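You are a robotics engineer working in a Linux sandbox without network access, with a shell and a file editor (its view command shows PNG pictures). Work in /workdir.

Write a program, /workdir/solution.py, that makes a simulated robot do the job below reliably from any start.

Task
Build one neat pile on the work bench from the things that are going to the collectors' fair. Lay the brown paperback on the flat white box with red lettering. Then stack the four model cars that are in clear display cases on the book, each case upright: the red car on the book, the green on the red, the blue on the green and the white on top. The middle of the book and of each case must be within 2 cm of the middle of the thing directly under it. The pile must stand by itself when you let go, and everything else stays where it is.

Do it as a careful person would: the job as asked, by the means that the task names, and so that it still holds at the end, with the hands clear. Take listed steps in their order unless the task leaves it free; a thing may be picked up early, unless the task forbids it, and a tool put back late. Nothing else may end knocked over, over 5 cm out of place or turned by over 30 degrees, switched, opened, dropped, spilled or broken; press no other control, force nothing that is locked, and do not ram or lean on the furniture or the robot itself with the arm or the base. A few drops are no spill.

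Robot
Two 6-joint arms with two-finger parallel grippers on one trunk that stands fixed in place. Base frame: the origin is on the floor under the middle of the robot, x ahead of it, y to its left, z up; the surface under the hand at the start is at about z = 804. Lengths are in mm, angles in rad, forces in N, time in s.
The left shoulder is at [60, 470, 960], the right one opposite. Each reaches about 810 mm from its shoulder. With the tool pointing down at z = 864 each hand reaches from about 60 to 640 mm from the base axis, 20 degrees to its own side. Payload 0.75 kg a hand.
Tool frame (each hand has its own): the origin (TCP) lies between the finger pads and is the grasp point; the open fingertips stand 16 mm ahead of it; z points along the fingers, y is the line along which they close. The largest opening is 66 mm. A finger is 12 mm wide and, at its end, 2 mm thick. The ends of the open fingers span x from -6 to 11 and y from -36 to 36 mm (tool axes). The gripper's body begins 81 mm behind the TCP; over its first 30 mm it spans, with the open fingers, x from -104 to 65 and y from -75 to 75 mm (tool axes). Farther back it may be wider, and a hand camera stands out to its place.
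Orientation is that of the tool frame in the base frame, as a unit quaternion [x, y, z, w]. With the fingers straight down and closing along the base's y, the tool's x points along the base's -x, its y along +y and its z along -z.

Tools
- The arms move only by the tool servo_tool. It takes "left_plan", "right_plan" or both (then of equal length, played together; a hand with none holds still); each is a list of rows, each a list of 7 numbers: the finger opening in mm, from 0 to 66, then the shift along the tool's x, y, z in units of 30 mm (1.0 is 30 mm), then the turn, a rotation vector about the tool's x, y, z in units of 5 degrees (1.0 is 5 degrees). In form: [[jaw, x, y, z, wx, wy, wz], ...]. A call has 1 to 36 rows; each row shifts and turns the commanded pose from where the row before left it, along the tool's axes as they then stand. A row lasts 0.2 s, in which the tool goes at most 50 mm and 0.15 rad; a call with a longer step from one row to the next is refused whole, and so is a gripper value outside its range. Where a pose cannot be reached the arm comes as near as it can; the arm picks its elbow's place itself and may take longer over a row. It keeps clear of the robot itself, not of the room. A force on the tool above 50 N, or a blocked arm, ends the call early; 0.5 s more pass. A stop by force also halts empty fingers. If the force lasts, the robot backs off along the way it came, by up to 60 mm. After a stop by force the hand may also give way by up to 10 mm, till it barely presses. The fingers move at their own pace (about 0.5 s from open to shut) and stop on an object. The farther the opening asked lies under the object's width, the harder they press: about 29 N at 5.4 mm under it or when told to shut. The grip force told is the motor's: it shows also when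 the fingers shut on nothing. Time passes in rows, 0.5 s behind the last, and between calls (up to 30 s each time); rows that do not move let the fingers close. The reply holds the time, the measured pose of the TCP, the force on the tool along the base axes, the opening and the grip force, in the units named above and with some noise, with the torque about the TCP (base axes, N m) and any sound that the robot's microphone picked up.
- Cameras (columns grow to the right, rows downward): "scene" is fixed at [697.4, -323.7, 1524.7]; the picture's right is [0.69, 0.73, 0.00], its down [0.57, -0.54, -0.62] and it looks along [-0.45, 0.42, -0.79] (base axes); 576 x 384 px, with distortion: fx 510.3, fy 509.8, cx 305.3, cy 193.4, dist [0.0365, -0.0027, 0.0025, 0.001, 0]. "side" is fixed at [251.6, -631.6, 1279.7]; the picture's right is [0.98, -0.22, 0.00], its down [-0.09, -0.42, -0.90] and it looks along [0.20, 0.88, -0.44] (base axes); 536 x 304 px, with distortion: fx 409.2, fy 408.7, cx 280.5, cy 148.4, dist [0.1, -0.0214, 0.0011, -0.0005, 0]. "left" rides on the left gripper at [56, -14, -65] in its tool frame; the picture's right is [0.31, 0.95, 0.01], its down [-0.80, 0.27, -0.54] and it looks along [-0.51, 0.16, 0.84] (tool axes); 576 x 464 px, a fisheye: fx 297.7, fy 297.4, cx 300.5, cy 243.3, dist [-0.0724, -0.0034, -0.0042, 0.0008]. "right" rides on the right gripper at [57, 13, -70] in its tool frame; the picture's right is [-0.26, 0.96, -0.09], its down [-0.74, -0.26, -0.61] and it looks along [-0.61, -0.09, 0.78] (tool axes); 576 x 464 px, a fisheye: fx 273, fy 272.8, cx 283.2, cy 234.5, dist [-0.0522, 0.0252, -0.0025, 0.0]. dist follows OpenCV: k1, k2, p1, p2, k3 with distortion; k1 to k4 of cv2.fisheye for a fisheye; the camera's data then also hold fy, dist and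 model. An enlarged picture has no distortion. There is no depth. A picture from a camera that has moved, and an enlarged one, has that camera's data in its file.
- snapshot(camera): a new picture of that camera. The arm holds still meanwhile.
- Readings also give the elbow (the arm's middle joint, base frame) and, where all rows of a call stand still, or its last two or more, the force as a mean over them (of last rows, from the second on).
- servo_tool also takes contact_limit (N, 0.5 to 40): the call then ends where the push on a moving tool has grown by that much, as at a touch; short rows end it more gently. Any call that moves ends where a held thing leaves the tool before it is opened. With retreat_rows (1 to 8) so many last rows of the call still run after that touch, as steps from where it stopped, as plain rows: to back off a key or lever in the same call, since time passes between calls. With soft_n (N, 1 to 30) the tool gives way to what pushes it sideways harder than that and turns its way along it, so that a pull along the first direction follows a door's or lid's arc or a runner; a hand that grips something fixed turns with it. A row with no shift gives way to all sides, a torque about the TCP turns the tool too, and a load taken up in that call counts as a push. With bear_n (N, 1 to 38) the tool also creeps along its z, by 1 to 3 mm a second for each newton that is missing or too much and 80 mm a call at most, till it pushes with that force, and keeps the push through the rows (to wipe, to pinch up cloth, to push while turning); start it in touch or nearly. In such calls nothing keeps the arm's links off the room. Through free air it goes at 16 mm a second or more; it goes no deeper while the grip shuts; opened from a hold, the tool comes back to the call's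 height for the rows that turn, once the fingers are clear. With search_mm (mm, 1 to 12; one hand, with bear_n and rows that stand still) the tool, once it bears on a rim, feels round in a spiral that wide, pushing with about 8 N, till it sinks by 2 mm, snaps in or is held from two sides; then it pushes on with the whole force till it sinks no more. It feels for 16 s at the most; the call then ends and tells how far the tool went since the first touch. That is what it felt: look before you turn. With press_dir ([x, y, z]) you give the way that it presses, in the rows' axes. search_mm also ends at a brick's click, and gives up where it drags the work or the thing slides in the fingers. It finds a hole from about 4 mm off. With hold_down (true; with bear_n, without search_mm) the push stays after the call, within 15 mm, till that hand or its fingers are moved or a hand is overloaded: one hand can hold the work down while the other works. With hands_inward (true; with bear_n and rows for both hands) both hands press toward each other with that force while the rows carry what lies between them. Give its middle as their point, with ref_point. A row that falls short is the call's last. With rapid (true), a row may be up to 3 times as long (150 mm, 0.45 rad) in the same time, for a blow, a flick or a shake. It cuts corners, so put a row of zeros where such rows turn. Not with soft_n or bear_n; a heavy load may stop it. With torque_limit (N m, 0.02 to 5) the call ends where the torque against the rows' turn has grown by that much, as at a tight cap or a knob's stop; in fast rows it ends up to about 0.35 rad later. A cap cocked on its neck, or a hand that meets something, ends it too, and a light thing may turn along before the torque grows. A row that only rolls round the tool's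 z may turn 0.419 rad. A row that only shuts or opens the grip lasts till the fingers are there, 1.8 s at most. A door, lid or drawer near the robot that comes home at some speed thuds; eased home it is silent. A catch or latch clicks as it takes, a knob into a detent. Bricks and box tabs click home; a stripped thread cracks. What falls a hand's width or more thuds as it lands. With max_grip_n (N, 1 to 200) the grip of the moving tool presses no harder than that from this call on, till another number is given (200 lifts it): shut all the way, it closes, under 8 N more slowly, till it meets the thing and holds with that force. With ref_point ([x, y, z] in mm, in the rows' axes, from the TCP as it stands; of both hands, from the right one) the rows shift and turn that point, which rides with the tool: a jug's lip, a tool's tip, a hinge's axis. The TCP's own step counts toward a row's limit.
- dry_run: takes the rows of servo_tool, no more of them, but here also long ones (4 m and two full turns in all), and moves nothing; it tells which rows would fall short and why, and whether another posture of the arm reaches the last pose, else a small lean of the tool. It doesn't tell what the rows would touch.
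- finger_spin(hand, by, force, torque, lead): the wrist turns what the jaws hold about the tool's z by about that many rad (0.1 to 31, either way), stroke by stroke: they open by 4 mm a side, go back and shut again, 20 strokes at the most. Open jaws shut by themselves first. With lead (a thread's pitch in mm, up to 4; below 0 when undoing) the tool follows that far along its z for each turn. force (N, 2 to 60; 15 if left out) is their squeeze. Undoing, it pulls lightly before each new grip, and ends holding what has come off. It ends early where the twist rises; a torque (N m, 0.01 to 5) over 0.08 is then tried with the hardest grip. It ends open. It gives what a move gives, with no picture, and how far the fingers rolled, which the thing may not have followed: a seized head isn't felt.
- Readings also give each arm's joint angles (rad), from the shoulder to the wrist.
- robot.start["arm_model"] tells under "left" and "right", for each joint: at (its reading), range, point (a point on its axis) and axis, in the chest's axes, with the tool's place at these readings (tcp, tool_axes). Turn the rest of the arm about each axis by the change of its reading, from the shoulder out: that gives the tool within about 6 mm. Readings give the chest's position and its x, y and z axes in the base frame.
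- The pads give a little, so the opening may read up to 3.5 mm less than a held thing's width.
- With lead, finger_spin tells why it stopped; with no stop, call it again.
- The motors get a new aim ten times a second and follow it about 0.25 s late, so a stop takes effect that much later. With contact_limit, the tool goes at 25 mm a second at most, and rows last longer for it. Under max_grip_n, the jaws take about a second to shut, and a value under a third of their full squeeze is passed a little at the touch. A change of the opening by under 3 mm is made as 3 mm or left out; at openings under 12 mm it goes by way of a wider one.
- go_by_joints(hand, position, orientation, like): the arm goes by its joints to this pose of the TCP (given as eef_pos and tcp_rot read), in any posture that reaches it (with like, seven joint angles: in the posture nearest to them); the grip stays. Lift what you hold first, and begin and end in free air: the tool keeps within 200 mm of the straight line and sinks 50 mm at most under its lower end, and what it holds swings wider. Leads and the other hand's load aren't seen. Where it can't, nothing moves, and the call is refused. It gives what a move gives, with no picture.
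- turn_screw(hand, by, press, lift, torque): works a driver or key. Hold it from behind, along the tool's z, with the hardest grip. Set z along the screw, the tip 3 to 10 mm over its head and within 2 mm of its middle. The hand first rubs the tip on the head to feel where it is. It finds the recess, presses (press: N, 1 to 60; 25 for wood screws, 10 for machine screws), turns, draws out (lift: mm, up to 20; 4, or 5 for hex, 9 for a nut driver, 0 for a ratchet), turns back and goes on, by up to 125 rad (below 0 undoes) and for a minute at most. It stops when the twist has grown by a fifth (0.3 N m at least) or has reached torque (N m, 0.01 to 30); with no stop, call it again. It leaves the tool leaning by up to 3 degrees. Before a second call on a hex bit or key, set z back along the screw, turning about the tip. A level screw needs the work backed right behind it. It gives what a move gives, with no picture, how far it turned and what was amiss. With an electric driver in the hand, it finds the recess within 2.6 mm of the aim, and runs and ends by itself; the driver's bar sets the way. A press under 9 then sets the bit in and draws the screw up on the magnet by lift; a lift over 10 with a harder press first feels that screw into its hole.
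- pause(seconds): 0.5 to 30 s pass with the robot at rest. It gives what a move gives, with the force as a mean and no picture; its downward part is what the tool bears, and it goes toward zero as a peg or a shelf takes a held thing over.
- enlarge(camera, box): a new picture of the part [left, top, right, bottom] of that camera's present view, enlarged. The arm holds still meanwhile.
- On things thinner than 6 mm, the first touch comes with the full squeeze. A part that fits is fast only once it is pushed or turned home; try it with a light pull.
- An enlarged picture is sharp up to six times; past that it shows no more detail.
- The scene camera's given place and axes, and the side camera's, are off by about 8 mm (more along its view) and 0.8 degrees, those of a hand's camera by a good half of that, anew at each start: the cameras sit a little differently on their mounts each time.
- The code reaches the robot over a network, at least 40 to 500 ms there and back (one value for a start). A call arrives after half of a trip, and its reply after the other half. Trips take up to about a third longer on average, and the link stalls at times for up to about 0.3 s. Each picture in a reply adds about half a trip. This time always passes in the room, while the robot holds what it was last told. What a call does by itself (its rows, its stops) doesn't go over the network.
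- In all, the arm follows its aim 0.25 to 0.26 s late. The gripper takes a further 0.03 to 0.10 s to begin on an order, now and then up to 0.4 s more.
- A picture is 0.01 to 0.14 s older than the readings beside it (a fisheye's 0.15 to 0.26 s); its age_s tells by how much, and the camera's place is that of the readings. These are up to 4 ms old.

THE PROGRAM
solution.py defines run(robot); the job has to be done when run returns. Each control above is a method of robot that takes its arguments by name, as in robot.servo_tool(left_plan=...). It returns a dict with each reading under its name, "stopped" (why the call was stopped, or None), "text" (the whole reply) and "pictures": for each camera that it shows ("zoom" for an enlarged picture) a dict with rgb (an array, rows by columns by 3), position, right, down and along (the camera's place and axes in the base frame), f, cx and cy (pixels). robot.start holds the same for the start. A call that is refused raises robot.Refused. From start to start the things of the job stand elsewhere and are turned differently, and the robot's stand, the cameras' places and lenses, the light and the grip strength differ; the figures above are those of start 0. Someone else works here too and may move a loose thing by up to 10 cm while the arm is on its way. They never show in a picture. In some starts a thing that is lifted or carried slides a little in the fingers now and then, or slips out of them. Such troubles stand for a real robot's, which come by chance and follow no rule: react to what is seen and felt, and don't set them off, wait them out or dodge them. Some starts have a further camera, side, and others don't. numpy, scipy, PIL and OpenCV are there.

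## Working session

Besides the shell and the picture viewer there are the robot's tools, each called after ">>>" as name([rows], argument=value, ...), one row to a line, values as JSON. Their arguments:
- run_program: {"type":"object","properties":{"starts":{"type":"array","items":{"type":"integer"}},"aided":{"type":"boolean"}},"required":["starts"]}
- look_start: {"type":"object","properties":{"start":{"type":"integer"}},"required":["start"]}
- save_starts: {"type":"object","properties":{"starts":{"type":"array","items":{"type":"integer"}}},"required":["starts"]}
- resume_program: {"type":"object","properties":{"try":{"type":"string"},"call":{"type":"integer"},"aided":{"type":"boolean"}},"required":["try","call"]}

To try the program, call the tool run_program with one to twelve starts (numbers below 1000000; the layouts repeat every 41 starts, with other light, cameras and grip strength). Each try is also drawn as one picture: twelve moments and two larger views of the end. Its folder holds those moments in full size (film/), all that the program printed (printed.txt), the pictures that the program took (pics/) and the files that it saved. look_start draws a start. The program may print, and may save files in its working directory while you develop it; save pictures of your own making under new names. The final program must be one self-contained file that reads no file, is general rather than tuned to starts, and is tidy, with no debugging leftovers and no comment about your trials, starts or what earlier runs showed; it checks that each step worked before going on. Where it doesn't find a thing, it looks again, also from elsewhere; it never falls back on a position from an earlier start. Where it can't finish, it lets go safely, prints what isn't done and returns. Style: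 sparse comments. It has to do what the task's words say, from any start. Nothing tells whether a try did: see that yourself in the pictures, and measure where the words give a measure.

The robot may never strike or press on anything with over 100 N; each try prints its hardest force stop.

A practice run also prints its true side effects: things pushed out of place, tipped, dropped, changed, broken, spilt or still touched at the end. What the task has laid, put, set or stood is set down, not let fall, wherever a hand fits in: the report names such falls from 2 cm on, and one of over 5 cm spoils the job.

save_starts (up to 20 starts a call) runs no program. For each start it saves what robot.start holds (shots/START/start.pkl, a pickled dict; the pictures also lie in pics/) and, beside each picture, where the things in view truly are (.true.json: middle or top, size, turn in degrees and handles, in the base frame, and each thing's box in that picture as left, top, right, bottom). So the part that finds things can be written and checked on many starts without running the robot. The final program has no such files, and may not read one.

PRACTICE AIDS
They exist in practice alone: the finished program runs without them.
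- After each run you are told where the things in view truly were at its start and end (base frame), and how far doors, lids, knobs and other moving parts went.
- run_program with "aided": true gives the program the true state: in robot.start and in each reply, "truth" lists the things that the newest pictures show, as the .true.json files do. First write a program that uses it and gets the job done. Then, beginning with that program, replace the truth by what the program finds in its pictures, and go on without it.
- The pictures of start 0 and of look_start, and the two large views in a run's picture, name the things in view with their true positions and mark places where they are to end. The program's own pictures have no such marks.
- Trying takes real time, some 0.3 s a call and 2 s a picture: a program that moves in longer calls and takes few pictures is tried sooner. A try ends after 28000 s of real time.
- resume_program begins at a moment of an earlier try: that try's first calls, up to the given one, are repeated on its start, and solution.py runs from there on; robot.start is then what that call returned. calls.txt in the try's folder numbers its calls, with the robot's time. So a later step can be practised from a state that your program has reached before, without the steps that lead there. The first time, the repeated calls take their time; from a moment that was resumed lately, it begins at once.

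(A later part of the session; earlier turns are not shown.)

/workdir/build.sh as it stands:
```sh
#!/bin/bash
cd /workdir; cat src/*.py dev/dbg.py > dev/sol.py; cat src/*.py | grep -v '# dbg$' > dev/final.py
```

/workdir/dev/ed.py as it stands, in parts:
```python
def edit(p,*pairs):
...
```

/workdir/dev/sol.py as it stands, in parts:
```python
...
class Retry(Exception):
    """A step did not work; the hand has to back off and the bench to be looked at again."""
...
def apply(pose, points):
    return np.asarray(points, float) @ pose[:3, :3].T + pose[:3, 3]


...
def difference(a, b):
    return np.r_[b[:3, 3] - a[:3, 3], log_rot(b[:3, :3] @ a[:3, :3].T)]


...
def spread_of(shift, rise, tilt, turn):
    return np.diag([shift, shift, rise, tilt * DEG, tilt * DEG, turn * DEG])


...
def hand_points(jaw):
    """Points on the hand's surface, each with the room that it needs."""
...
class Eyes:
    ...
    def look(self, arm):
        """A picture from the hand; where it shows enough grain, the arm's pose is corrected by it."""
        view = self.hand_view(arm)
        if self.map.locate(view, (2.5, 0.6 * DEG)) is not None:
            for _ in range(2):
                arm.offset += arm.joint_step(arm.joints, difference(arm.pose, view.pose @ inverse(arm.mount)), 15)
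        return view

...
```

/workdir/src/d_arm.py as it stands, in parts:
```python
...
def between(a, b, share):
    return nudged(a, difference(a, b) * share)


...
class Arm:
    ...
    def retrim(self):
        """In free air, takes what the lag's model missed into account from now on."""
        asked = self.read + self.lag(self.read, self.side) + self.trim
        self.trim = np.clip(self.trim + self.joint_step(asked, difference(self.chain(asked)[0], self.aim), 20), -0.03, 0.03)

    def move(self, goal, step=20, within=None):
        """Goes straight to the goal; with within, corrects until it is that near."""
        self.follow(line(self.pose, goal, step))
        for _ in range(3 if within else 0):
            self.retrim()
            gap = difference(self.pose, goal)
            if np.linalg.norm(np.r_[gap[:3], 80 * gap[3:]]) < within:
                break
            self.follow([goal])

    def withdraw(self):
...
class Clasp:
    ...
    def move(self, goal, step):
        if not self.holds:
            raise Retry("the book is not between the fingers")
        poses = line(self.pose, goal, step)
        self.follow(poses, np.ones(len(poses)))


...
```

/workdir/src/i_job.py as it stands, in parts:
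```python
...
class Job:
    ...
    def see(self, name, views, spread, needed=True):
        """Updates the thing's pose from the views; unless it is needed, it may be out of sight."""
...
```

```bash
cd /workdir && cat src/i_job.py
```

```text
# ---------------------------------------------------------------- the job

MOST_STEPS, MOST_TROUBLES = 70, 12


class Job:
    def __init__(self, robot):
        self.arms = [Arm(robot, hand) for hand in HANDS]
        self.eyes = Eyes(robot, self.arms)
        self.world, self.errand, self.turn = None, None, 0.0
        self.pushes, self.planless = 0, 0

    @property
    def things(self):
        return self.world.things

    def travel(self, arm, posture):
        if np.abs(arm.joints - posture).max() < 0.05:
            return
        route = joint_route(self.world, arm, arm.joints, posture)
        if route is None:
            raise Retry(f"no free way for the {arm.hand} arm")
        arm.offset, arm.way_out = arm.calibrated.copy(), []
        for q in route:
            for part in np.linspace(arm.joints, q, int(np.abs(q - arm.joints).max() / 1.1) + 2)[1:]:
                arm.swing(part)

    def park(self, *but):
        for arm in self.arms:
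            if arm not in but and not arm.held:
                self.travel(arm, posture_at(arm, *PARK))

    def first_survey(self):
        views = self.eyes.first_survey()
        bench = Bench(views, self.eyes.map)
        self.world = World(bench, find_things(views, bench, {}), views, [])

    def survey(self, twist):
        """Looks at the whole bench again, with the hands turned by twist and high enough to clear the pile."""
        self.park()
        views = self.eyes.scene_tiles()
        busy = [point for arm in self.arms if arm.held for point in (*arm.chain(arm.joints)[2], self.things[arm.held[0]].centre)]
        for arm in self.arms:
            for x, y, z, lean, roll in SURVEY if not arm.held else ():
                for rise in range(0, 161, 40):
                    q = posture_at(arm, x - rise / 4, y, z + rise, lean, roll + twist)
                    if (q is not None and all(np.linalg.norm((arm.chain(q)[0][:3, 3] - point)[:2]) > 330 for point in busy)
                            and self.world.gap(arm.chain(q)[0], hand_points(OPEN)) > 45 and joint_route(self.world, arm, arm.joints, q)):
                        self.travel(arm, q)
                        views.append(self.eyes.look(arm))
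                        break
            self.park()
        held = {arm.held[0]: self.things[arm.held[0]] for arm in self.arms if arm.held}
        things = {**find_things(views, self.world.bench, self.things), **held}
        self.world = World(self.world.bench, things, views, self.world.failed_grasps)
        dbg("survey", *[f"{n} {t.centre}" for n, t in self.things.items()])  # dbg

    def see(self, name, views, spread, needed=True):
        """Updates the thing's pose from the views; unless it is needed, it may be out of sight."""
        old, others = self.things[name], list(self.things.values())
        if not needed and sum(len(old.outline(view, others).points) for view in views) < 40:
            return old
        thing, share = track(old, views, spread, others)
        dbg_see(self, thing, views, share)  # dbg
        if share < (0.45 if needed else 0.3):
            raise Retry(f"the {name} is not where it should be")
        self.things[name] = thing
        return thing

    def holds(self, arm):
        name, grip = arm.held
        return -5 < arm.width - 2 * self.things[name].half[np.argmax(np.abs(grip[:3, 1]))] < 4

    def check_hold(self, arm):
        """Brings the held thing's pose up to date, after feeling that it is still between the fingers."""
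        name, grip = arm.held
        if not self.holds(arm):
            raise Retry(f"the {name} is not properly held")
        self.things[name] = self.things[name].at(arm.pose @ inverse(grip))
        return self.things[name]

    def see_held(self, arm, views):
        """Finds how the thing now sits in the fingers."""
        thing, tool = self.check_hold(arm), arm.pose
        turns = tool[:3, :3] * np.array([1, 8, 1] if thing.cased else [3, 8, 2]) * DEG
        spread = np.block([[tool[:3, :3] * [5, 1, 5], np.cross(turns.T, thing.centre - apply(tool, TIP)).T], [np.zeros((3, 3)), turns]])
        with contextlib.suppress(Retry):
            arm.held = thing.name, inverse(self.see(thing.name, views, spread).pose) @ tool

    def feel_to(self, arm, goal, free):
        """Goes to the goal, past the free length in stages, and no farther than a stage that the hand falls short of."""
        start = arm.pose
        way = goal[:3, 3] - start[:3, 3]
        length = np.linalg.norm(way)
        arm.move(between(start, goal, free / length), 6)
        arm.retrim()
        for share in np.linspace(free / length, 1, int((length - free) / 21) + 2)[1:]:
            stage = between(start, goal, share)
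            arm.move(stage, 6)
            dbg("feel", difference(arm.pose, stage)[:3])  # dbg
            if difference(arm.pose, stage)[:3] @ way / length > 7:
                self.world.failed_grasps.append(goal)
                raise Retry("the fingers met something")

    def approach(self, plan, tilting=False):
        """Brings the hand to the ready pose, following the thing by sight; returns the way's poses as they are now."""
        arm, thing = plan.arm, plan.way_in.thing
        poses = inverse(thing.pose) @ np.array(plan.way_in.poses)
        self.travel(arm, plan.posture)
        thing = self.see(thing.name, [self.eyes.look(arm)] + self.eyes.close_up(thing), spread_of(4, 0.3 + tilting, tilting, 3))
        arm.jaw, arm.way_out = plan.way_in.jaw, [arm.pose]
        arm.move(thing.pose @ poses[1], 15, 2.5)
        thing = self.see(thing.name, [self.eyes.look(arm)], spread_of(3, 0.3 + 2.5 * tilting, tilting, 2))
        if np.abs(thing.corners - plan.way_in.thing.corners).max() > 12:
            raise Retry(f"the {thing.name} has moved")
        arm.move(thing.pose @ poses[1], 6, 1.3)
        return thing.pose @ poses

    def pick(self, plan):
        arm, name = plan.arm, plan.way_in.thing.name
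        hover, ready, inside, shut, raised = self.approach(plan, tilting=name == "book")
        thing = self.things[name]
        arm.way_out = [ready, hover]
        self.feel_to(arm, inside, 11)
        self.see(name, [self.eyes.look(arm)], spread_of(3, 1, 0.5, 2), needed=False)
        if thing.cased:
            if np.linalg.norm(difference(arm.pose, self.things[name].pose @ plan.grip)[:3]) > 2.5:
                arm.move(self.things[name].pose @ plan.grip, 6, 2.5)
            arm.grip(0)
            arm.held = name, inverse(self.things[name].pose) @ arm.pose
            self.check_hold(arm)
        else:
            arm.follow([between(inside, shut, t) for t in np.linspace(0.1, 1, 8)], np.linspace(60, 10, 8))
            arm.grip(0)
            arm.held = name, plan.grip
        dbg("grip", arm.width)  # dbg
        self.errand = plan._replace(way_in=plan.way_in._replace(poses=[hover, ready, inside, shut, raised]))
        arm.way_out = [raised]
        arm.move(raised, 9)
        dbg("lifted", arm.width)  # dbg
        self.see_held(arm, [self.eyes.look(arm)] + self.eyes.close_up(self.check_hold(arm)))

    def push(self, plan):
        arm = plan.arm
        hover, ready, end, out, away = self.approach(plan)
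        book = self.things["book"]
        self.pushes += book.bottom > self.world.bench.level + 10
        arm.way_out = [ready, hover]
        self.feel_to(arm, end, 7)
        book = self.things["book"] = book.at(shifted(book.pose, plan.way_down.thing.centre - plan.way_in.thing.centre))
        arm.way_out = [out, away]
        self.leave([arm], book, self.things["box"])

    def clasp(self, plans):
        """Carries the book onto the box between one pad of each hand."""
        for plan in plans:
            hover, ready, _ = self.approach(plan)
            plan.arm.way_out = [ready, hover]
        book, box = self.things["book"], self.things["box"]
        for plan in plans:
            self.feel_to(plan.arm, between(plan.arm.pose, book.pose @ plan.grip, 0.7), 4)
        both = Clasp(self.arms, [plan.grip for plan in plans])
        _, raised, over, goal = clasp_path(self.world.having(slack=2), book, plans[0].way_down.thing.pose)
        way_back = [book.pose]
        try:
            both.squeeze(0, 1)
            for pose, step in ((raised, 7), (over, 12)):
                both.move(pose, step)
                way_back.insert(0, pose)
            self.things["book"] = book.at(both.pose)
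            views = [self.eyes.look(arm) for arm in self.arms] + self.eyes.close_up(book.at(over), box)
            book = self.see("book", views, spread_of(3, 3, 3, 2))
            goal = resting_on(book, self.see("box", views, spread_of(3, 0.3, 0, 2), needed=False), yaw_of(goal))
            both.move(nudged(both.pose, difference(book.pose, shifted(goal, -3 * UP)) * [1, 1, 1, 0, 0, 1]), 4)
        except Retry:
            for pose in way_back:
                both.move(pose, 8)
            raise
        finally:
            for arm in self.arms:
                out = shifted(arm.pose, -9 * unit(arm.pose[:3, 2] * [1, 1, 0]))
                arm.way_out = [out, shifted(out, 70 * UP)]
            both.squeeze(1, 0)
        self.things["book"] = book.at(goal)
        self.leave(self.arms, book.at(goal), box)

    def leave(self, arms, thing, support):
        """Takes the hands away from the thing and sees where it and its support now are."""
        for arm in arms:
            arm.withdraw()
        views = [self.eyes.look(arm) for arm in arms] + self.eyes.close_up(thing, support or thing)
        self.see(thing.name, views, spread_of(5, 1.5, 0.5, 4))
        if support:
            self.see(support.name, views, spread_of(3, 0.3, 0, 2), needed=False)

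    def carry(self, arm, legs):
        poses = through([arm.pose] + legs, 2)
        steps = np.linspace(0, 1, int(len(poses) / 7) + 3)[1:]
        arm.follow([poses[int(round(t * (len(poses) - 1)))] for t in steps * steps * (3 - 2 * steps)])

    def places_for(self, thing):
        """(goals, support) for the held thing, from the planned place down to any that will do."""
        planned, count = self.errand.way_down.thing, pile_count(self.things)
        if planned.bottom < self.world.bench.level + 10:
            yield [(0, planned.pose)], None
        elif count >= PILE.index(thing.name):
            support = self.things[PILE[PILE.index(thing.name) - 1]]
            yield [(0, resting_on(thing, support, yaw_of(support.pose) + self.turn))], support
            yield pile_goals(self.world, self.arms, thing, support), support
        if thing.cased:
            yield bench_goals(self.world, self.arms, thing), None

    def deliver(self, arm):
        thing, world = self.check_hold(arm), self.world.having(slack=1)
        for goals, support in self.places_for(thing):
            for way in all_ways_down(world, [arm], thing, arm.held[1], goals, support):
                legs = route_down(world, arm, arm.joints, arm.held[1], way)
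                if legs:
                    start, arm.way_out = arm.pose, []
                    self.carry(arm, legs)
                    arm.way_out = legs[::-1] + [start]
                    return self.set_down(arm, way, support)
        self.put_back(arm)
        raise Retry(f"there is no place for the {thing.name}")

    def let_go(self, arm, shut, opened_pose, way_out):
        """Opens the hand; round the book it sinks meanwhile, so that the lower finger lets it down."""
        if self.things[arm.held[0]].cased:
            arm.grip(OPEN)
        else:
            arm.follow([between(shut, opened_pose, t) for t in np.linspace(0.1, 1, 10)], np.linspace(26, OPEN, 10))
            arm.move(opened_pose, 4, 1.5)
        arm.held, arm.way_out = None, way_out

    def put_back(self, arm):
        hover, ready, inside, shut, raised = self.errand.way_in.poses
        self.things[arm.held[0]] = self.errand.way_in.thing
        arm.move(raised, 12)
        arm.move(shut, 6)
        self.let_go(arm, shut, inside, [ready, hover])

    def set_down(self, arm, way, support):
        name, goal = way.thing.name, way.thing.pose
        views = [self.eyes.look(arm)] + self.eyes.close_up(support or way.thing, self.check_hold(arm))
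        self.see_held(arm, views)
        if support:
            support = self.see(support.name, views, spread_of(3, 0.5, 0, 2), needed=False)
            goal = resting_on(way.thing, support, yaw_of(goal))
        ways = all_ways_down(self.world.having(slack=2), [arm], way.thing, arm.held[1], [(0, goal)], support)
        if not ways:
            raise Retry(f"the {name} cannot be set down as it sits in the fingers")
        _, down, released, out, away = ways[0].poses
        arm.retrim()
        arm.move(shifted(down, 10 * UP), 8, 1.5)
        arm.move(shifted(down, -3 * UP), 3)
        dbg("down", difference(down, arm.pose)[:3])  # dbg
        self.let_go(arm, down, released, [out, away])
        self.things[name] = ways[0].thing
        self.leave([arm], ways[0].thing, support)

    def back_off(self):
        """After trouble, takes the hands out into the open, with whatever they still hold."""
        for arm, _ in itertools.product(self.arms, range(3)):
            with contextlib.suppress(Retry):
                if arm.held and not self.holds(arm):
                    arm.held = None
                if not arm.held and arm.jaw < 15:
                    arm.grip(OPEN)
                arm.withdraw()

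    def step(self):
        """Does the next thing that has to be done; returns whether the pile is finished."""
        missing = [name for name in PILE if name not in self.things]
        if missing:
            raise Retry("not found: " + ", ".join(missing))
        for arm in self.arms:
            if arm.held:
                self.deliver(arm)
                return False
        if pile_count(self.things) == len(PILE):
            self.park()
            views = self.eyes.close_up(*self.things.values())
            for name in PILE[1:]:
                self.see(name, views, spread_of(2, 0.5, 0, 2), needed=False)
            return pile_count(self.things) == len(PILE)
        plan = next_plan(self.world.having(slack=min(self.planless / 2, 1)), self.arms, self.pushes < 3)
        dbg_plan(plan, self)  # dbg
        self.planless = 0 if plan else self.planless + 1
        if plan is None:
            raise Retry(f"no way to move the {PILE[pile_count(self.things)]}")
        self.park(*(self.arms if plan.partner else [plan.arm]))
        if plan.partner:
            self.clasp([plan, plan.partner])
        elif plan.grip is None:
            self.push(plan)
        else:
            self.turn = yaw_of(plan.way_down.thing.pose) - yaw_of(self.things[PILE[pile_count(self.things) - 1]].pose)
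            self.pick(plan)
        return False

    def work(self):
        """Returns None once the pile stands, or else the trouble that ended the work."""
        self.first_survey()
        troubles, stale = [], False
        for _ in range(MOST_STEPS):
            try:
                if stale:
                    self.survey((0, 25, -25)[len(troubles) % 3])
                stale = False
                if self.step():
                    return None
            except Retry as trouble:
                dbg("RETRY", trouble)  # dbg
                print(trouble)  # dbg
                troubles, stale = troubles + [str(trouble)], True
                self.back_off()
                if len(troubles) >= MOST_TROUBLES or troubles[-4:] == troubles[-1:] * 4:
                    return troubles[-1]
        return "too many steps"

    def finish(self):
        """Leaves the hands empty and away from the bench."""
        for arm in self.arms:
            with contextlib.suppress(Retry):
                if arm.held:
                    self.put_back(arm)
        self.back_off()
        with contextlib.suppress(Retry):
            self.park()


def run(robot):
    job = Job(robot)
    trouble = job.work()
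    job.finish()
    if trouble:
        print(f"Not done ({trouble}). Not on the pile:", ", ".join(PILE[max(pile_count(job.things), 1):]))
```

```bash
cd /workdir && sed -n 96,136p src/g_plan.py; cat src/h_eyes.py; cat dev/dbg.py
```

```text
def ways_down(world, arms, thing, grip, support):
    """Ways to set the thing down where its pose says, on the support or, without one, on the bench."""
    if thing.cased:
        down = thing.pose @ grip
        out = backed(down, min(75, (thing.top + 12 - apply(down, TIP)[2]) / max(0.1, -down[2, 2])))
        poses = [shifted(down, 28 * UP), down, down, out, shifted(backed(out, 30), 10 * UP)]
        if not any(arm.postures(down) and arm.postures(poses[0]) for arm in arms):
            return []
        return [Way(tightness(2 * world.gap([down, out], hand_points(OPEN), [thing.name])), poses, OPEN, thing)]
    ways, beneath = [], ["book"] + ([support.name] if support else [])
    tips = apply(thing.pose @ grip, TIP + np.outer((-6, 6), (1, 0, 0))) * [1, 1, 0]
    for offset in range(0, 31, 2):
        book = thing.at(shifted(thing.pose, -offset * far_side(support or thing, thing.pose @ grip)))
        if support is None or support.distance(tips + book.centre - thing.centre + support.centre[2] * UP).min() > 4.5:
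            break
    else:
        return []
    down = pivoted(book, grip, (12 if support else 16) * DEG, support or book)
    if not any(arm.postures(down) for arm in arms):
        return []
    footprint = apply(book.pose, lattice(book.half * [1, 1, 0], 12) + 4 * UP)
    room = min(world.gap(down, hand_points(22.0), beneath), world.clearance(footprint, beneath).min() - 3)
    for tilt in (19, 25, 31, 37) if room > 0 else ():
        released, out = opened(book, grip, tilt * DEG, 5.5)
        away = shifted(out, 90 * UP - 20 * unit(out[:3, 2] * [1, 1, 0]))
        gap = world.gap([between(down, released, 0.8), released, out, between(out, away, 0.4)], hand_points(OPEN), beneath)
        if world.gap(released, hand_points(OPEN), ["book"]) > 0:
            ways.append(Way(tightness(min(gap, room)) + (tilt / 25) ** 2 + (offset / 12) ** 2 + 3 * (offset > 17) + world.doubt(footprint) / 8,
                            [shifted(down, 55 * UP), down, released, out, away], OPEN, book))
        if gap > 8:
            break
    return sorted(ways, key=lambda way: way.cost)[:3]


def route_down(world, arm, q, grip, way):
    """The legs that carry the thing to the start of the way down, if the arm can go on from there."""
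    world = world.having(without=[way.thing.name])
    if all(end_posture(world, arm, p, way.poses) is None for p in arm.postures(way.poses[0]) if p[4] * q[4] > 0):
        return None
    points = np.r_[hand_points(50.0 if way.thing.cased else 22.0), load_points(way.thing, grip, 8)]
    return carry_route(world, arm, q, way.poses[0], points)
# ---------------------------------------------------------------- looking

# Left hand's places for a survey (x, y, z, lean, roll); the right hand's are their mirror images.
PARK = (250, 470, 1100, 0, 0)
SURVEY = ((370, 370, 1040, -10, 0), (490, 390, 1010, 15, 70), (590, 240, 1000, 30, 140), (440, 50, 1000, 35, -130),
          (340, 90, 1030, 10, -50), (300, 240, 1010, 0, -30))


def posture_at(arm, x, y, z, lean, roll):
    mirror = np.sign(arm.shoulder[1])
    spot = np.array([x, mirror * y, z])
    out = spot - arm.shoulder
    return next(iter(arm.postures(frame(tool_rot(np.arctan2(out[1], out[0]), lean * DEG, mirror * roll * DEG), spot))), None)


class Eyes:
    """Takes pictures and keeps the cameras, the arms and the bench's grain in one frame."""

    def __init__(self, robot, arms):
        self.robot, self.arms = robot, arms
        self.scene = View(robot.start["pictures"]["scene"], "scene")
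        self.level, self.map = 802.0, None
        self.mount_covs = []
        for arm in arms:
            view = View(robot.start["pictures"][arm.hand], arm.hand)
            view.given = view.pose = inverse(arm.reading) @ view.given
            arm.mount, cov = fit_mount(view, arm.width)
            self.mount_covs.append(cov)

    def zoom(self, box):
        view = View(self.robot.enlarge(camera="scene", box=[int(round(v)) for v in box])["pictures"]["zoom"], "scene")
        view.pose = self.scene.pose
        for arm in self.arms:
            points = arm.chain(arm.joints)[2]
            for a, b in ((points[0], points[2]), (points[2], points[3])):
                view.blank(np.r_[a + 45 * BALL, b + 45 * BALL], 2)
            for low, high in HAND_BLOCKS:
                view.blank(apply(arm.pose, np.where(CORNERS > 0, high, low) + 6 * CORNERS), 2)
            for s in (1, -1):
                view.blank(apply(arm.pose, finger_sections(arm.width, s).reshape(-1, 3)), 5)
        view.learn_wood(self.level)
        return view

    def scene_tiles(self):
        """Enlarged pictures that together cover the part of the bench within reach."""
        pixels = self.scene.project(bench_grid(self.level, 20)[2:-2, 3:-3].reshape(-1, 3))
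        pixels = pixels[self.scene.sees(pixels)]
        size = np.array(self.scene.clear.shape[::-1])
        low, high = np.maximum(pixels.min(0) - 12, 0), np.minimum(pixels.max(0) + 12, size)
        counts = np.ceil((high - low) / size * 2.3).astype(int)
        tile = (high - low) / counts
        boxes = [np.r_[np.maximum(low + tile * ij - 6, 0), np.minimum(low + tile * np.add(ij, 1) + 6, size)]
                 for ij in np.ndindex(*counts)]
        return [self.zoom(box) for box in boxes if np.all((pixels > box[:2]) & (pixels < box[2:]), 1).sum() > 12]

    def close_up(self, *things):
        """The scene camera's enlarged picture of the things as a list, empty if they are out of its view."""
        pixels = self.scene.project(np.concatenate([thing.corners for thing in things]))
        size = np.array(self.scene.clear.shape[::-1])
        middle, half = (pixels.max(0) + pixels.min(0)) / 2, np.maximum(np.ptp(pixels, axis=0) / 2 + 18, size / 8)
        low, high = np.maximum(middle - half, 0), np.minimum(middle + half, size)
        return [self.zoom(np.r_[low, high])] if np.all(high - low > 45) else []

    def hand_view(self, arm):
        arm.take(self.robot.pause(seconds=0.5))
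        view = View(self.robot.snapshot(camera=arm.hand)["pictures"][arm.hand], arm.hand)
        view.pose = arm.pose @ arm.mount
        for s in (1, -1):
            sections = finger_sections(arm.width, s, 5.3)
            view.blank(apply(arm.pose, np.linspace(sections[:2], sections[1:3], 8).reshape(-1, 3)), 4)
        view.learn_wood(self.level)
        return view

    def look(self, arm):
        """A picture from the hand; where it shows enough grain, the arm's pose is corrected by it."""
        view = self.hand_view(arm)
        if self.map.locate(view, (2.5, 0.6 * DEG)) is not None:
            for _ in range(2):
                arm.offset += arm.joint_step(arm.joints, difference(arm.pose, view.pose @ inverse(arm.mount)), 15)
        return view

    def first_survey(self):
        """Goes round the survey's places, calibrates everything and maps the grain."""
        for arm in self.arms:
            arm.swing(posture_at(arm, *PARK))
        tiles = self.scene_tiles()
        self.draw_map(tiles)
        views, sights = [], []
        for arm in self.arms:
            for place in SURVEY:
                arm.swing(posture_at(arm, *place))
                view = self.hand_view(arm)
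                views.append((arm, arm.read, view))
                ties = self.map.locate(view, (12, 3 * DEG))
                if ties is not None:
                    sights.append((arm, arm.read, ties, unit((ties[1] - self.scene.eye) @ self.scene.pose[:3, :3])))
            arm.swing(posture_at(arm, *PARK))
        self.scene.pose, self.level = calibrate(self.scene.pose, self.level, self.arms, self.mount_covs, sights)
        for view in tiles:
            view.pose = self.scene.pose
        self.draw_map(tiles)
        for arm, read, view in views:
            view.pose = arm.chain(read + arm.calibrated)[0] @ arm.mount
        for view in [view for _, _, view in views if self.map.locate(view, (1.5, 0.3 * DEG)) is not None]:
            self.map.add(view)
        return tiles + [view for _, _, view in views]

    def draw_map(self, views):
        self.map = GrainMap(self.level)
        for view in views:
            self.map.add(view)



# ---- dev only
import time as _time
np.set_printoptions(precision=1,suppress=True,linewidth=200)
DBG=dict(robot=None,n=0,dir='.',log=None,t0=_time.time())
def dbg(*a):
    r=DBG['robot']
    if r is None: return
    if DBG['log'] is None: DBG['log']=open(DBG['dir']+'/log.txt','w')
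    print('[%d %.0fs]'%(r.n,r.t),*[round(float(x),2) if isinstance(x,(float,np.floating)) else x for x in a],file=DBG['log'],flush=True)
def dbg_plan(p,job):
    if DBG['robot'] is not None:
        import pickle; DBG['k']=DBG.get('k',0)+1; arms=[copy.copy(a) for a in job.arms]
        for a in arms: a.robot=None
        if p is None or DBG['k']==1 or p.cost>12: pickle.dump((job.world,arms),open('%s/w%d.pk'%(DBG['dir'],DBG['k']),'wb'))
    if p is None: return dbg('plan NONE')
    if p.grip is None: return dbg('PUSH',p.arm.hand,p.cost,p.way_down.thing.centre-p.way_in.thing.centre)
    if p.partner: return dbg('CLASP c%.1f'%p.cost,*[x for q in (p,p.partner) for x in (apply(q.grip,TIP).round(),'lean%.0f'%(np.arccos(-q.grip[2,2])/DEG),q.way_in.jaw)],p.way_in.thing.centre,'>',p.way_down.thing.centre,round(yaw_of(p.way_down.thing.pose)/DEG))
    w=p.way_in.poses[2]; d=p.way_down.poses[2]
    dbg('PLAN %s %s c%.1f(%.1f %.1f) tip%s head %.0f>%.0f pitch %.0f>%.0f jaw%.0f'%(p.way_in.thing.name,p.arm.hand,p.cost,p.way_in.cost,p.way_down.cost,apply(p.grip,TIP).round(),np.arctan2(w[1,2],w[0,2])/DEG,np.arctan2(d[1,2],d[0,2])/DEG,-np.arcsin(np.clip(w[2,2],-1,1))/DEG,-np.arcsin(np.clip(d[2,2],-1,1))/DEG,p.way_in.jaw),p.way_in.thing.centre,'>',p.way_down.thing.centre,round(yaw_of(p.way_down.thing.pose)/DEG))
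def dbg_see(job,thing,views,share):
    if DBG['robot'] is None: return
    old=job.things.get(thing.name,thing); d=difference(old.pose,thing.pose); DBG['n']+=1; counts=[]
    for k,v in enumerate(views):
        im=np.ascontiguousarray((v.rgb*(0.7+0.3*v.clear[...,None])).clip(0,255).astype(np.uint8))
        for t,c in ((old,(255,0,255)),(thing,(0,255,0))):
            o=t.outline(v,job.things.values())
            for p in v.project(apply(t.pose,o.points)): cv2.circle(im,tuple(int(round(x)) for x in p),1,c,-1)
        counts.append(len(o.points))
        cv2.putText(im,'%d %s %.2f'%(DBG['n'],thing.name,share),(5,25),0,0.8,(0,255,255),2)
        cv2.imwrite('%s/see%03d_%d.jpg'%(DBG['dir'],DBG['n'],k),im[...,::-1])
    dbg('see#%d'%DBG['n'],thing.name,'share %.2f'%share,counts,'moved',d[:3],d[3:]/DEG,'at',thing.centre)
World.failed_grasps=[]
```

```bash
cd /workdir && cat src/e_things.py
```

```text
# ---------------------------------------------------------------- things

class Thing:
    """A cuboid of the job: x is its length and z its top's normal. The edges that show best are those of its slab."""

    def __init__(self, name, pose):
        self.name, self.pose, self.cased = name, pose, name in CARS
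        size, slab, rise = {"box": ((120, 90, 30), (120, 90, 26), 0), "book": ((178, 112, 22), (178, 110.5, 21), 0)}.get(
            name, ((102, 50, 47), (101.3, 49.5, 5.5), -19.3))
        self.half, self.slab, self.rise = np.array(size) / 2, np.array(slab) / 2, rise

    def at(self, pose):
        other = copy.copy(self)
        other.pose = pose
        return other

    @property
    def centre(self):
        return self.pose[:3, 3]

    @property
    def top(self):
        return self.centre[2] + np.abs(self.pose[2, :3]) @ self.half

    @property
    def bottom(self):
        return 2 * self.centre[2] - self.top

    @property
    def level(self):
        return self.pose[2, 2] > np.cos(4 * DEG)

    @property
    def corners(self):
        return apply(self.pose, CORNERS * self.half)

    @property
    def surface(self):
        return apply(self.pose, skin(self.half, 10))

    def distance(self, points):
        """Signed distance of the points from the thing."""
        out = np.abs((points - self.centre) @ self.pose[:3, :3]) - self.half
        return np.linalg.norm(np.maximum(out, 0), axis=-1) + np.minimum(out.max(-1), 0)

    def hides(self, eye, points):
        a, b = ((p - self.centre) @ self.pose[:3, :3] for p in (eye, points))
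        ends = (np.array([-self.half, self.half])[:, None] - a) / np.where(np.abs(b - a) < 1e-6, 1e-6, b - a)
        return np.maximum(ends.min(0).max(1), 0) < np.minimum(ends.max(0).min(1), 0.99)

    def solids(self):
        """The parts that cannot be seen through: the slab and the car on it."""
        slab, car = self.at(self.pose @ frame(pos=self.rise * UP)), self.at(self.pose @ frame(pos=-4 * UP))
        slab.half, car.half = self.slab + 0.5, np.array([38, 15, 12])
        return [slab, car] if self.cased else [slab]

    def outline(self, view, others=(), spacing=4):
        """The slab's edges that the view can show."""
        middle = self.rise * UP
        eye, edges = apply(inverse(self.pose), view.eye) - middle, []
        for a in range(3):
            b, c = (a + 1) % 3, (a + 2) % 3
            for s, t in itertools.product((-1, 1), repeat=2):
                facing = int(s * eye[b] > self.slab[b]) + int(t * eye[c] > self.slab[c])
                if facing == 1 or (facing == 2 and a != 2 and not self.cased):
                    spot, along = np.zeros(3), np.eye(3)[a] * self.slab[a]
                    spot[b], spot[c] = s * self.slab[b], t * self.slab[c]
                    edges.append((middle + spot - along, middle + spot + along, -spot))
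        outline = Outline(edges, spacing, 2.5)
        points = apply(self.pose, outline.points)
        shown = view.sees(view.project(points))
        for solid in self.solids()[1:] + [s for other in others if other.name != self.name for s in other.solids()]:
            shown &= ~solid.hides(view.eye, points)
        return outline.keep(shown)


def sharpness(view, point):
    """Pixels to a millimetre at the point."""
    return view.focal[0] / np.linalg.norm(view.eye - point)


def spread_of(shift, rise, tilt, turn):
    return np.diag([shift, shift, rise, tilt * DEG, tilt * DEG, turn * DEG])


def fit_edges(thing, views, spread, others=(), reaches=(6, 4, 2.5, 1.5), resize=0.0):
    """Draws the thing onto the edges in the views, within the spread (columns: ways it may move).
    Returns the fitted thing and the share of its outline that then lies on an edge."""
    views = [v for v in views if sharpness(v, thing.centre) > 0.55]
    count = spread.shape[1]
    x, fitted, share = np.zeros(count + 2), thing, 0.0
    for reach in reaches:
        found = []
        for view in views:
            outline = fitted.outline(view, others)
            if len(outline.points) > 8:
                pixels, normals = outline.in_picture(view, fitted.pose)
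                scale = sharpness(view, fitted.centre)
                offsets, weights = nearest_edges(view, pixels, normals, int(np.clip(reach * scale, 2, 24)), thing.cased)
                found.append((view, outline.points / np.r_[1 + resize * x[count:], 1], pixels + normals * offsets[:, None],
                              normals / max(1, scale * 0.7), weights))
        if sum((weights > 0).sum() for *_, weights in found) < 15:
            return thing, 0.0

        def misses(x):
            pose, size = nudged(thing.pose, spread @ x[:count]), np.r_[1 + resize * x[count:], 1]
            return np.concatenate([np.sum((view.project(apply(pose, points * size)) - pixels) * normals, 1)
                                   for view, points, pixels, normals, _ in found])

        weights = np.concatenate([weights for *_, weights in found])
        x, _ = least_squares(lambda x: (misses(x) * weights * 6 / (1.5 + reach), 2 * x), x, np.ones(len(x)), 4)
        fitted, size = thing.at(nudged(thing.pose, spread @ x[:count])), np.r_[1 + resize * x[count:], 1]
        fitted.half, fitted.slab = thing.half * size, thing.slab * size
        share = np.mean((np.abs(misses(x)) < 1.2) & (weights > 0))
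    return fitted, share


def evolve(merit, count, rng, rounds=14, size=1500):
    """Looks for the best of merit(x) with x about normally distributed."""
    tries = rng.normal(size=(3 * size, count))
    for width in np.geomspace(0.3, 0.01, rounds):
        best = tries[np.argsort(-merit(tries))[:size // 15]]
        mixed = best[rng.integers(len(best), size=(3, size))]
        tries = np.r_[best, mixed[0] + 0.7 * (mixed[1] - mixed[2]) * rng.random((size, 1))
                      + width * rng.normal(size=(size, count)) * rng.random((size, 1))]
    return best[0]


def all_nudged(pose, deltas):
    poses = np.tile(pose, (len(deltas), 1, 1))
    poses[:, :3, :3] = Rotation.from_rotvec(deltas[:, 3:]).as_matrix() @ pose[:3, :3]
    poses[:, :3, 3] += deltas[:, :3]
    return poses


def track(thing, views, spread, others=()):
    """Like fit_edges, for a thing that may lie well away from where it is thought to be."""
    outlines = [(view, thing.outline(view, others, 6)) for view in views]
    outlines = [(view, outline) for view, outline in outlines if len(outline.points) > 5]
    count = sum(len(outline.points) for _, outline in outlines)
    near = fit_edges(thing, views, spread, others, (4, 2.5, 1.5))
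    if not count or near[1] > 0.75:
        return near

    def merit(tries):
        poses = np.r_[[thing.pose], all_nudged(thing.pose, tries @ spread.T)]
        edges = sum(edge_merit(view, outline, poses, thing.cased, np.clip(sharpness(view, thing.centre), 1.2, 3.0))
                    for view, outline in outlines)
        return edges[1:] / count - 0.004 * (tries ** 2).sum(1)

    found = thing.at(nudged(thing.pose, spread @ evolve(merit, spread.shape[1], np.random.default_rng(0), 9, 500)))
    far = fit_edges(found, views, spread, others, (3, 2, 1.5))
    return far if far[1] > near[1] + 0.1 else near


# ---------------------------------------------------------------- finding things in many views

def colours(view):
    return view.tint * [1, 2, 2]


def blackness(view):
    return ramp(-view.tint[..., 0], 0.4, 1.0)


def whiteness(view):
    return ramp(-view.tint[..., 2] / view.tone[2], 0.25, 0.7) * ramp(view.tint[..., 0], -0.14, 0.06)


def redness(view):
    return ramp(view.tint[..., 1], 0.12, 0.35) * ramp(-view.tint[..., 2] / view.tone[2], 0.1, 0.5)


def brownness(view):
    light, red, yellow = view.tint.transpose(2, 0, 1)
    return ramp(red - 0.25 * light - 0.5 * yellow, 0.05, 0.2) * (np.abs(red - 0.2) < 0.26) * (np.abs(light + 0.47) < 0.45)


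def paints(view):
    """How much each pixel has of the cars' four colours."""
    light, red, yellow = view.tint.transpose(2, 0, 1)
    red, yellow = red + 0.75 * view.tone[1], yellow + 0.85 * view.tone[2]
    return np.dstack([ramp(red, 0.35, 0.6) * (yellow < 0.4), ramp(-red, 0.1, 0.25) * ramp(yellow, 0.1, 0.25),
                      ramp(-yellow, 0.12, 0.3) * (red < 0.1), 0.7 * whiteness(view) * (np.hypot(red, yellow) < 0.22)])


def blend(views, points, feature):
    """The feature's mean over the views at the points; near and steep views count most."""
    total, weights = 0, 0.02
    for view in views:
        if feature not in view.features:
            view.features[feature] = np.atleast_3d(feature(view)).astype(np.float32)
        image, pixels, ray = view.features[feature], view.project(points), points - view.eye
        span = np.linalg.norm(ray, axis=-1)
        weight = view.sees(pixels) * np.minimum(view.focal[0] / span, 1.2) * (0.1 + (ray[..., 2] / span) ** 2)
        total = total + view.sample(pixels, image) * weight[..., None]
        weights = weights + weight[..., None]
    return total / weights


class Bench:
    """The bench's top: its height and its near edge."""

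    def __init__(self, views, grain_map):
        self.level = grain_map.level
        along = np.arange(-400.0, 400, 8)
        lines = np.array(list(itertools.product(np.arange(170.0, 360, 2), np.arange(-0.26, 0.26, 0.004))))
        cells = np.stack(np.broadcast_arrays(lines[:, :1] + lines[:, 1:] * along, along)) - BENCH_CORNER[:, None, None]
        wood = np.cumsum(grain_map.agreement() - 0.6, 0)
        merit = -0.02 * ndimage.map_coordinates(wood, cells, order=1).mean(1)
        image = blend(views, bench_grid(self.level, 2) - [40, 0, 0], colours)
        step = np.clip(image[2:] - image[:-2], -0.1, 0.1).transpose(2, 0, 1) * 10
        merit += np.linalg.norm([ndimage.map_coordinates(s, (cells + [[[38]], [[0]]]) / 2, order=1).mean(1) for s in step], axis=0)
        self.edge, self.slant = lines[np.argmax(merit)]

    def inset(self, points):
        """How far the points lie behind the near edge."""
        return (points[..., 0] - self.edge - self.slant * points[..., 1]) / np.hypot(1, self.slant)

    def work_zone(self, step):
        grid = bench_grid(self.level, step)
        return (self.inset(grid) > 10) & (grid[..., 0] < 720) & (np.abs(grid[..., 1] - 20) < 490)


def rectangles(image, zone, half, rim, count):
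    """The likeliest bright rectangles in a picture of the bench at 2 mm a pixel: (contrast, x, y, yaw)."""
    reach = int(np.hypot(*half) / 2) + 5
    grid = np.stack(np.mgrid[-reach:reach + 1, -reach:reach + 1], -1) * 2.0
    yaws, scores = np.arange(0, np.pi, 4 * DEG), []
    for yaw in yaws:
        out = (np.abs(grid @ rz(yaw)[:2, :2]) - half).max(-1)
        inner, outer = ramp(-out, -1, 1) * ramp(out, -rim - 1, -rim + 1), ramp(out, 0, 2) * ramp(-out, -7, -5)
        scores.append(cv2.filter2D(image.astype(np.float32), -1, inner / inner.sum() - outer / outer.sum()))
    best, which, found = np.max(scores, 0) * zone, np.argmax(scores, 0), []
    for _ in range(count):
        i, j = np.unravel_index(np.argmax(best), best.shape)
        found.append((best[i, j], *(BENCH_CORNER + [2 * i, 2 * j]), yaws[which[i, j]]))
        cv2.circle(best, (int(j), int(i)), int(half[1] * 0.75), -1.0, -1)
    return found


def paint_of(case, views):
    return blend(views, apply(case.pose, lattice((32, 8, 0), 4) - 2 * UP), paints).mean(0)


def find_cases(views, bench, others, height):
    """The cases that stand upright at that height, by their cars' colours."""
    dark, found = blend(views, bench_grid(height + 4, 2), blackness)[..., 0], {}
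    for contrast, x, y, yaw in rectangles(dark, bench.work_zone(2), np.array([50.5, 24.8]), 6, 10):
        case = Thing(CARS[0], frame(rz(yaw), (x, y, height + 23.5)))
        shown = [v for v in views if not any(o.hides(v.eye, case.centre[None])[0] for o in others if not o.cased)]
        paint = paint_of(case, shown or views)
        case.name = CARS[np.argmax(paint)]
        case, share = fit_edges(case, views, spread_of(4, 0.3, 0, 4), others, resize=0.02)
        case.merit = contrast * share * min(paint.max(), 0.3)
        if contrast > 0.1 and share > 0.4 and paint.max() > 0.08 and case.merit > getattr(found.get(case.name), "merit", 0):
            found[case.name] = case
    return found


def find_box(views, bench, others):
    white = blend(views, bench_grid(bench.level + 30, 2), whiteness)[..., 0]
    for contrast, x, y, yaw in rectangles(white, bench.work_zone(2), np.array([60, 45]), 14, 3):
        box = Thing("box", frame(rz(yaw), (x, y, bench.level + 15)))
        box, share = fit_edges(box, views, spread_of(4, 0.7, 0, 4), others, resize=0.02)
        letters = blend(views, apply(box.pose, lattice((36, 14, 0), 1.5) + box.half[2] * UP), redness).mean()
        if contrast > 0.25 and share > 0.4 and letters > 0.015:
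            return box
    return None


def find_book(views, bench):
    """Searches the space over the bench for the brown cover, which may lie tilted."""
    step, heights, level = 4, np.arange(14, 135, 6), bench.level
    brown = np.dstack([blend(views, bench_grid(level + h, step), brownness)[..., 0] for h in heights])
    mass = ndimage.uniform_filter(brown * bench.work_zone(step)[..., None], (20, 20, 1), mode="constant").max(2)
    cover = Thing("book", np.eye(4))
    half = cover.slab * [1, 1, 0]
    rim = np.array([p for p in lattice(half, 11) if np.any(np.abs(p[:2]) > half[:2] - 1)])
    outward = np.sign(rim) * (np.abs(rim) > half - 1)
    probes = np.r_[rim - 5 * outward, rim * 0.6, rim + 5 * outward]
    signs = np.repeat([1, 0.5, -1], len(rim)) / len(rim)
    spread, rng, best = np.diag([25, 25, 22, 20 * DEG, 20 * DEG, 35 * DEG]), np.random.default_rng(0), (None, 0.4)
    for _ in range(3):
        i, j = np.unravel_index(np.argmax(mass), mass.shape)
        mass[max(i - 25, 0):i + 25, max(j - 25, 0):j + 25] = 0
        for yaw in (0, np.pi / 2):
            seed = frame(rz(yaw), (*(BENCH_CORNER + [step * i, step * j]), level + 60))

            def merit(tries):
                poses = all_nudged(seed, tries @ spread)
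                points = probes @ poses[:, :3, :3].transpose(0, 2, 1) + poses[:, None, :3, 3]
                cells = (points - [*BENCH_CORNER, level + heights[0]]) / [step, step, 6]
                return ndimage.map_coordinates(brown, cells.transpose(2, 0, 1), order=1) @ signs

            pose = nudged(seed, spread @ evolve(merit, 6, rng, size=900))
            book, share = fit_edges(cover.at(pose @ frame(pos=-cover.slab[2] * UP)), views, spread_of(6, 8, 5, 4),
                                    reaches=(9, 6, 4, 2.5, 1.5), resize=0.02)
            if share > best[1] and blend(views, apply(book.pose, rim * 0.7 + cover.slab[2] * UP), brownness).mean() > 0.35:
                best = book, share
        if best[1] > 0.55:
            break
    return best[0]


def find_things(views, bench, known):
    """The things of the job that the views show; known ones are looked for where they were, first."""
    things = {}
    for name, old in known.items():
        thing, share = fit_edges(old, views, spread_of(3, 1, 0.5, 2), known.values())
        if share > 0.5:
            things[name] = thing
    found = {"book": things.get("book") or find_book(views, bench)}
    found["box"] = things.get("box") or find_box(views, bench, [t for t in found.values() if t])
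    things.update({name: thing for name, thing in found.items() if thing})
    if "box" not in things and "box" in known:
        box, share = track(known["box"], views, spread_of(12, 0.3, 0, 8), things.values())
        if share > 0.45:
            things["box"] = box
    for below in (None,) + PILE[:-1]:
        if set(CARS) - set(things) and (below is None or (below in things and things[below].level)):
            height = things[below].top if below else bench.level
            things = {**find_cases(views, bench, list(things.values()), height), **things}
    return things
```

```bash
cd /workdir && cat dev/t_plan.py dev/t_clasp2.py dev/lg.sh dev/ed.py dev/t_map.py; ls dev cache | head -120 | tr '\n' ' '; ls -d runs/* 2>/dev/null | tail -3; ls
```

```text
import sys,time,pickle; sys.path.insert(0,'/workdir/dev')
from sol import *
from sheet import load
class R: pass
def arms_of(s):
    r=R(); r.start=load(s); return [Arm(r,h) for h in HANDS]
def show(p):
    if p is None: return 'NONE'
    t=p.way_down.thing
    if p.grip is None: return 'push %s c%.1f %s'%(p.arm.hand[0],p.cost,(t.centre-p.way_in.thing.centre)[:2].round())
    if p.partner: return 'CLASP c%.1f %s y%.0f'%(p.cost,[(abs(apply(q.grip,TIP))[:2].argmax().item(),round(np.arccos(-q.grip[2,2])/DEG),int(q.way_in.jaw)) for q in (p,p.partner)],wrap(yaw_of(t.pose)/DEG,180))
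    w=p.way_in.poses[2]; d=p.way_down.poses[2]; P=lambda w:-np.arcsin(np.clip(w[2,2],-1,1))/DEG
    return '%s %s c%.0f(%.0f %.0f) %s p%.0f>%.0f%s z%.0f y%.0f'%(t.name,p.arm.hand[0],p.cost,p.way_in.cost,p.way_down.cost,apply(p.grip,TIP).round().astype(int)[:2],P(w),P(d),'' if p.way_in.jaw==66 else ' j%d'%p.way_in.jaw,t.centre[2],wrap(yaw_of(t.pose)/DEG,180))
def simulate(W,arms):
    out=[]
    for _ in range(14):
        if pile_count(W.things)==6: break
        t=time.time(); p=next_plan(W,arms,True); out.append(show(p)+(' %.0fs'%(time.time()-t) if time.time()-t>3 else ''))
        if p is None: break
        if joint_route(W,p.arm,posture_at(p.arm,*PARK),p.posture) is None: out.append('NOROUTE')
        W=W.having(p.way_down.thing)
    return ' | '.join(out)
if __name__=='__main__':
  for s in map(int,sys.argv[1:]):
    W=pickle.load(open(f'/workdir/cache/world{s}.pk','rb')); print(s,'box y%.0f'%wrap(yaw_of(W.things['box'].pose)/DEG,180),simulate(W,arms_of(s%41)),flush=True)
from t_plan import *
def why(W,arm,q,poses):
    P=poses[:1]+through(poses); path=arm.trace(q,P)
    if path is None: return 'trace%d/%d'%(next(k for k in range(1,len(P)+1) if arm.trace(q,P[:k]) is None),len(P))
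    if np.abs(path)[:,4].min()<.12: return 'sing'
    if min(arm_gap(W,arm,q) for q in path)<-5: return 'self%d'%min(arm_gap(W,arm,q) for q in path)
    return 'ok' if end_posture(W.having(slack=.7),arm,q,poses) is not None else 'lim'
if __name__=='__main__':
  for s in map(int,sys.argv[1:]):
    W=pickle.load(open(f'/workdir/cache/world{s}.pk','rb')).having(without=CARS); arms=arms_of(s%41); b,x=W.things['book'],W.things['box']
    goal=min((g for c,g in pile_goals(W,arms,b,x) if c==0),key=lambda g:abs(wrap(yaw_of(g)-yaw_of(b.pose))))
    path=clasp_path(W,b,goal); print(s,b.centre,goal[:3,3],path is not None)
    if not path: continue
    for arm,way in zip(arms,np.outer((1,-1),[-np.sign(b.pose[1,0]),0,0])):
        out=[]
        for lean,upper in itertools.product((30,20,41),(1,-1)):
            rot = tool_rot(np.arctan2(way[1], way[0]), lean * DEG, upper * np.pi / 2)
            touch = frame(rot, -(b.half + 1) * way - UP - rot @ (TIP - [0, upper * OPEN / 2, 0]))
            held=list(np.array(path)@touch)
            out.append('g%s r%d %s'%([round(W.gap(h,hand_points(OPEN),['book'])) for h in held[::3]],max(np.linalg.norm(apply(p,-arm.links[2]*UP)-arm.shoulder) for p in held),[why(W,arm,q,held) for q in arm.postures(held[0])]))
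        print('  ',arm.hand,*out,sep=' | ')
#!/bin/bash
# brief log: plans, retries and unusual sightings
for r in "$@"; do echo "== $r"; python - "$r" <<'P'
import sys,re
for l in open('/workdir/runs/'+sys.argv[1].replace('_','_start')+'/log.txt'):
    w=l.split(); N=lambda s:[abs(float(x)) for x in re.findall(r'-?\d+\.\d*',s)]
    if w[2].startswith('see#'):
        if float(w[5])>0.6 and max(N(l[l.index('moved'):l.index(' at ')]))<3.5: continue
    elif w[2] in('feel','down'):
        if max(N(l[l.index(w[2]):]))<3.6: continue
    elif w[2] in('grip','lifted'):
        if 21<float(w[3])<24 or 47.5<float(w[3])<51: continue
    elif w[2]=='survey': l=' '.join(w[:3]+[x for x in w[3:] if x.isalpha()])
    if w[2]=='PLAN' and w[3]!='book' and float(w[5][1:].split('(')[0])<4: l=' '.join(w[:6])
    print(re.sub(r'\[ +','[',re.sub(' +',' ',l.strip()))[:170])
P
done
def edit(p,*pairs):
    p='/workdir/src/'+p; s=open(p).read()
    for x in pairs:
        if len(x)==3:
            a=s.index(x[0]); b=s.index(x[1],a+1) if x[1] else len(s); s=s[:a]+x[2]+s[b:]; continue
        assert s.count(x[0])==1,(p,x[0],s.count(x[0]))
        s=s.replace(*x)
    open(p,'w').write(s)
from t_plan2 import *
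def label(W):
    im=canvas(W)[::-1,::-1].copy(); H,Wd=im.shape[:2]
    for n,t in W.things.items():
        p=px(t.centre); cv2.putText(im,n[:3],(Wd-p[0]-18,H-p[1]+5),0,0.6,(0,0,200),1)
    return im
if __name__=='__main__':
    ims=[]
    for s in sys.argv[1:]:
        W=pickle.load(open(f'/workdir/cache/world{s}.pk','rb')); ims.append(label(W)[60:,100:-100])
        b=W.things['book']; print(s,'book',b.centre,round(yaw_of(b.pose)/DEG),b.pose[:3,2].round(2)*100,'box',W.things['box'].centre,round(yaw_of(W.things['box'].pose)/DEG),'edge',W.bench.edge,round(W.bench.slant,2))
    grid(ims,2,(560,333))
cache: 1.pkl 11.pkl 14.pkl 16.pkl 2.pkl 23.pkl 27.pkl 33.pkl 35.pkl 4.pkl 40.pkl 5.pkl things1.pk things11.pk things14.pk things16.pk things2.pk things23.pk things27.pk things33.pk things35.pk things4.pk things40.pk things5.pk v40.pk w11.pk world1.pk world11.pk world14.pk world16.pk world2.pk world23.pk world27.pk world33.pk world35.pk world4.pk world40.pk world5.pk world52.pk  dev: __pycache__ base.py cache.py calls.py dbg.py ed.py final.py grid.py lg.sh ortho.py plot.py rec.py reg0.pkl reg23.pkl reg33.pkl replay.py sees.py sheet.py sol.py sol018.py stub.py t_clasp.py t_clasp2.py t_col.py t_dbg.py t_dbg2.py t_dbg3.py t_det.py t_finger.py t_free.py t_j.py t_map.py t_maps.py t_model.py t_obj.py t_plan.py t_plan2.py t_poses.py t_reg.py t_sag.py t_sag2.py t_sag3.py t_stiff.py t_views.py truth.py runs/018_start40
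runs/019_start16
runs/020_start16
build.sh
cache
dev
pics
runs
shots
solution.py
src
start0
view
```

```bash
cd /workdir && cat > /tmp/e.py <<'E'
import sys; sys.path.insert(0,'/workdir/dev')
from ed import edit
edit('i_job.py',
('        arm.move(thing.pose @ poses[1], 15, 2.5)\n','        arm.move(thing.pose @ poses[1], 6, 1.3)',
'''        high, low = (apply(thing.pose @ pose, hand_points(arm.jaw)[:, :3])[:, 2].min() - thing.top for pose in poses[:2])
        for share in [(high - 8) / (high - low), 1] if low < 0 and high > 25 else [1]:
            arm.move(thing.pose @ between(*poses[:2], share), 13, 2.5)
            thing = self.see(thing.name, [self.eyes.look(arm)], spread_of(3, 0.3 + 2.5 * tilting, tilting, 2))
            if np.abs(thing.corners - plan.way_in.thing.corners).max() > 12:
                raise Retry(f"the {thing.name} has moved")
'''))
edit('d_arm.py',
('''            self.retrim()
            gap = difference(self.pose, goal)
''','''            gap = difference(self.pose, goal)
            if np.linalg.norm(gap[:3]) > 14:
                raise Retry(f"the {self.hand} hand is held up")
            self.retrim()
'''))
E
python /tmp/e.py && ./build.sh && cat dev/rec.py | head -60; ls runs | tr '\n' ' '; df -h /workdir | tail -1
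```

```text
import pickle,cv2,numpy as np,atexit
def pack(r):
    r=dict(r)
    if r.get('pictures'): r['pictures']={k:{**p,'rgb':cv2.imencode('.png',p['rgb'])[1]} for k,p in r['pictures'].items()}
    return r
def unpack(r):
    r=dict(r)
    if r.get('pictures'): r['pictures']={k:{**p,'rgb':cv2.imdecode(p['rgb'],1)} for k,p in r['pictures'].items()}
    return r
class Recorder:
    def __init__(s,robot):
        s.r=robot; s.start=robot.start; s.Refused=robot.Refused; s.f=open('rec.pkl','wb'); s.put('start',{},robot.start); s.last=robot.start; s.n=0; s.t=0
    def put(s,n,k,r): pickle.dump((n,k,pack(r) if isinstance(r,dict) else r),s.f); s.f.flush()
    def __getattr__(s,n):
        def call(**k):
            try: r=getattr(s.r,n)(**k)
            except s.Refused as e: s.put(n,k,str(e)); s.n+=1; raise
            s.put(n,k,r); s.last=r; s.n+=1; s.t=r.get('t',s.t); return r
        return call
def records(d):
    out=[]
    with open(d+'/rec.pkl','rb') as f:
        while 1:
            try: out.append(pickle.load(f))
            except EOFError: return out
class End(BaseException): pass
class Replay:
    class Refused(Exception): pass
    def __init__(s,d): s.log=records(d); s.start=s.last=unpack(s.log[0][2]); s.n=0; s.t=0
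    def __getattr__(s,n):
        def call(**k):
            s.n+=1
            if s.n>=len(s.log): raise End('end of log')
            m,kk,r=s.log[s.n]
            if m!=n: raise End(f'call {s.n}: logged {m}, asked {n}')
            if isinstance(r,str): raise s.Refused(r)
            s.last=unpack(r); s.t=r.get('t',s.t); return s.last
        return call
class Hybrid:
    """Replays an earlier try's log up to call n, then talks to the live robot."""
    def __init__(s,d,n,robot): s.old=Replay(d); s.upto=n; s.live=robot; s.start=s.old.start; s.Refused=s.old.Refused=robot.Refused
    def __getattr__(s,n): return getattr(s.old if s.old.n<s.upto else s.live,n)
000_start0 004_start0 005_start0 005_start23 005_start33 006_start0 007_start33 008_start0 008_start5 009_start1 009_start11 009_start14 009_start16 009_start2 009_start23 009_start27 009_start33 009_start35 009_start4 009_start40 009_start5 010_start0 011_start33 011_start5 012_start5 013_start11 013_start33 013_start40 013_start5 014_start16 014_start2 015_start16 016_start16 017_start16 018_start1 018_start11 018_start16 018_start40 019_start16 020_start16 /dev/vda        252G  3.7G   78G   5% /
```

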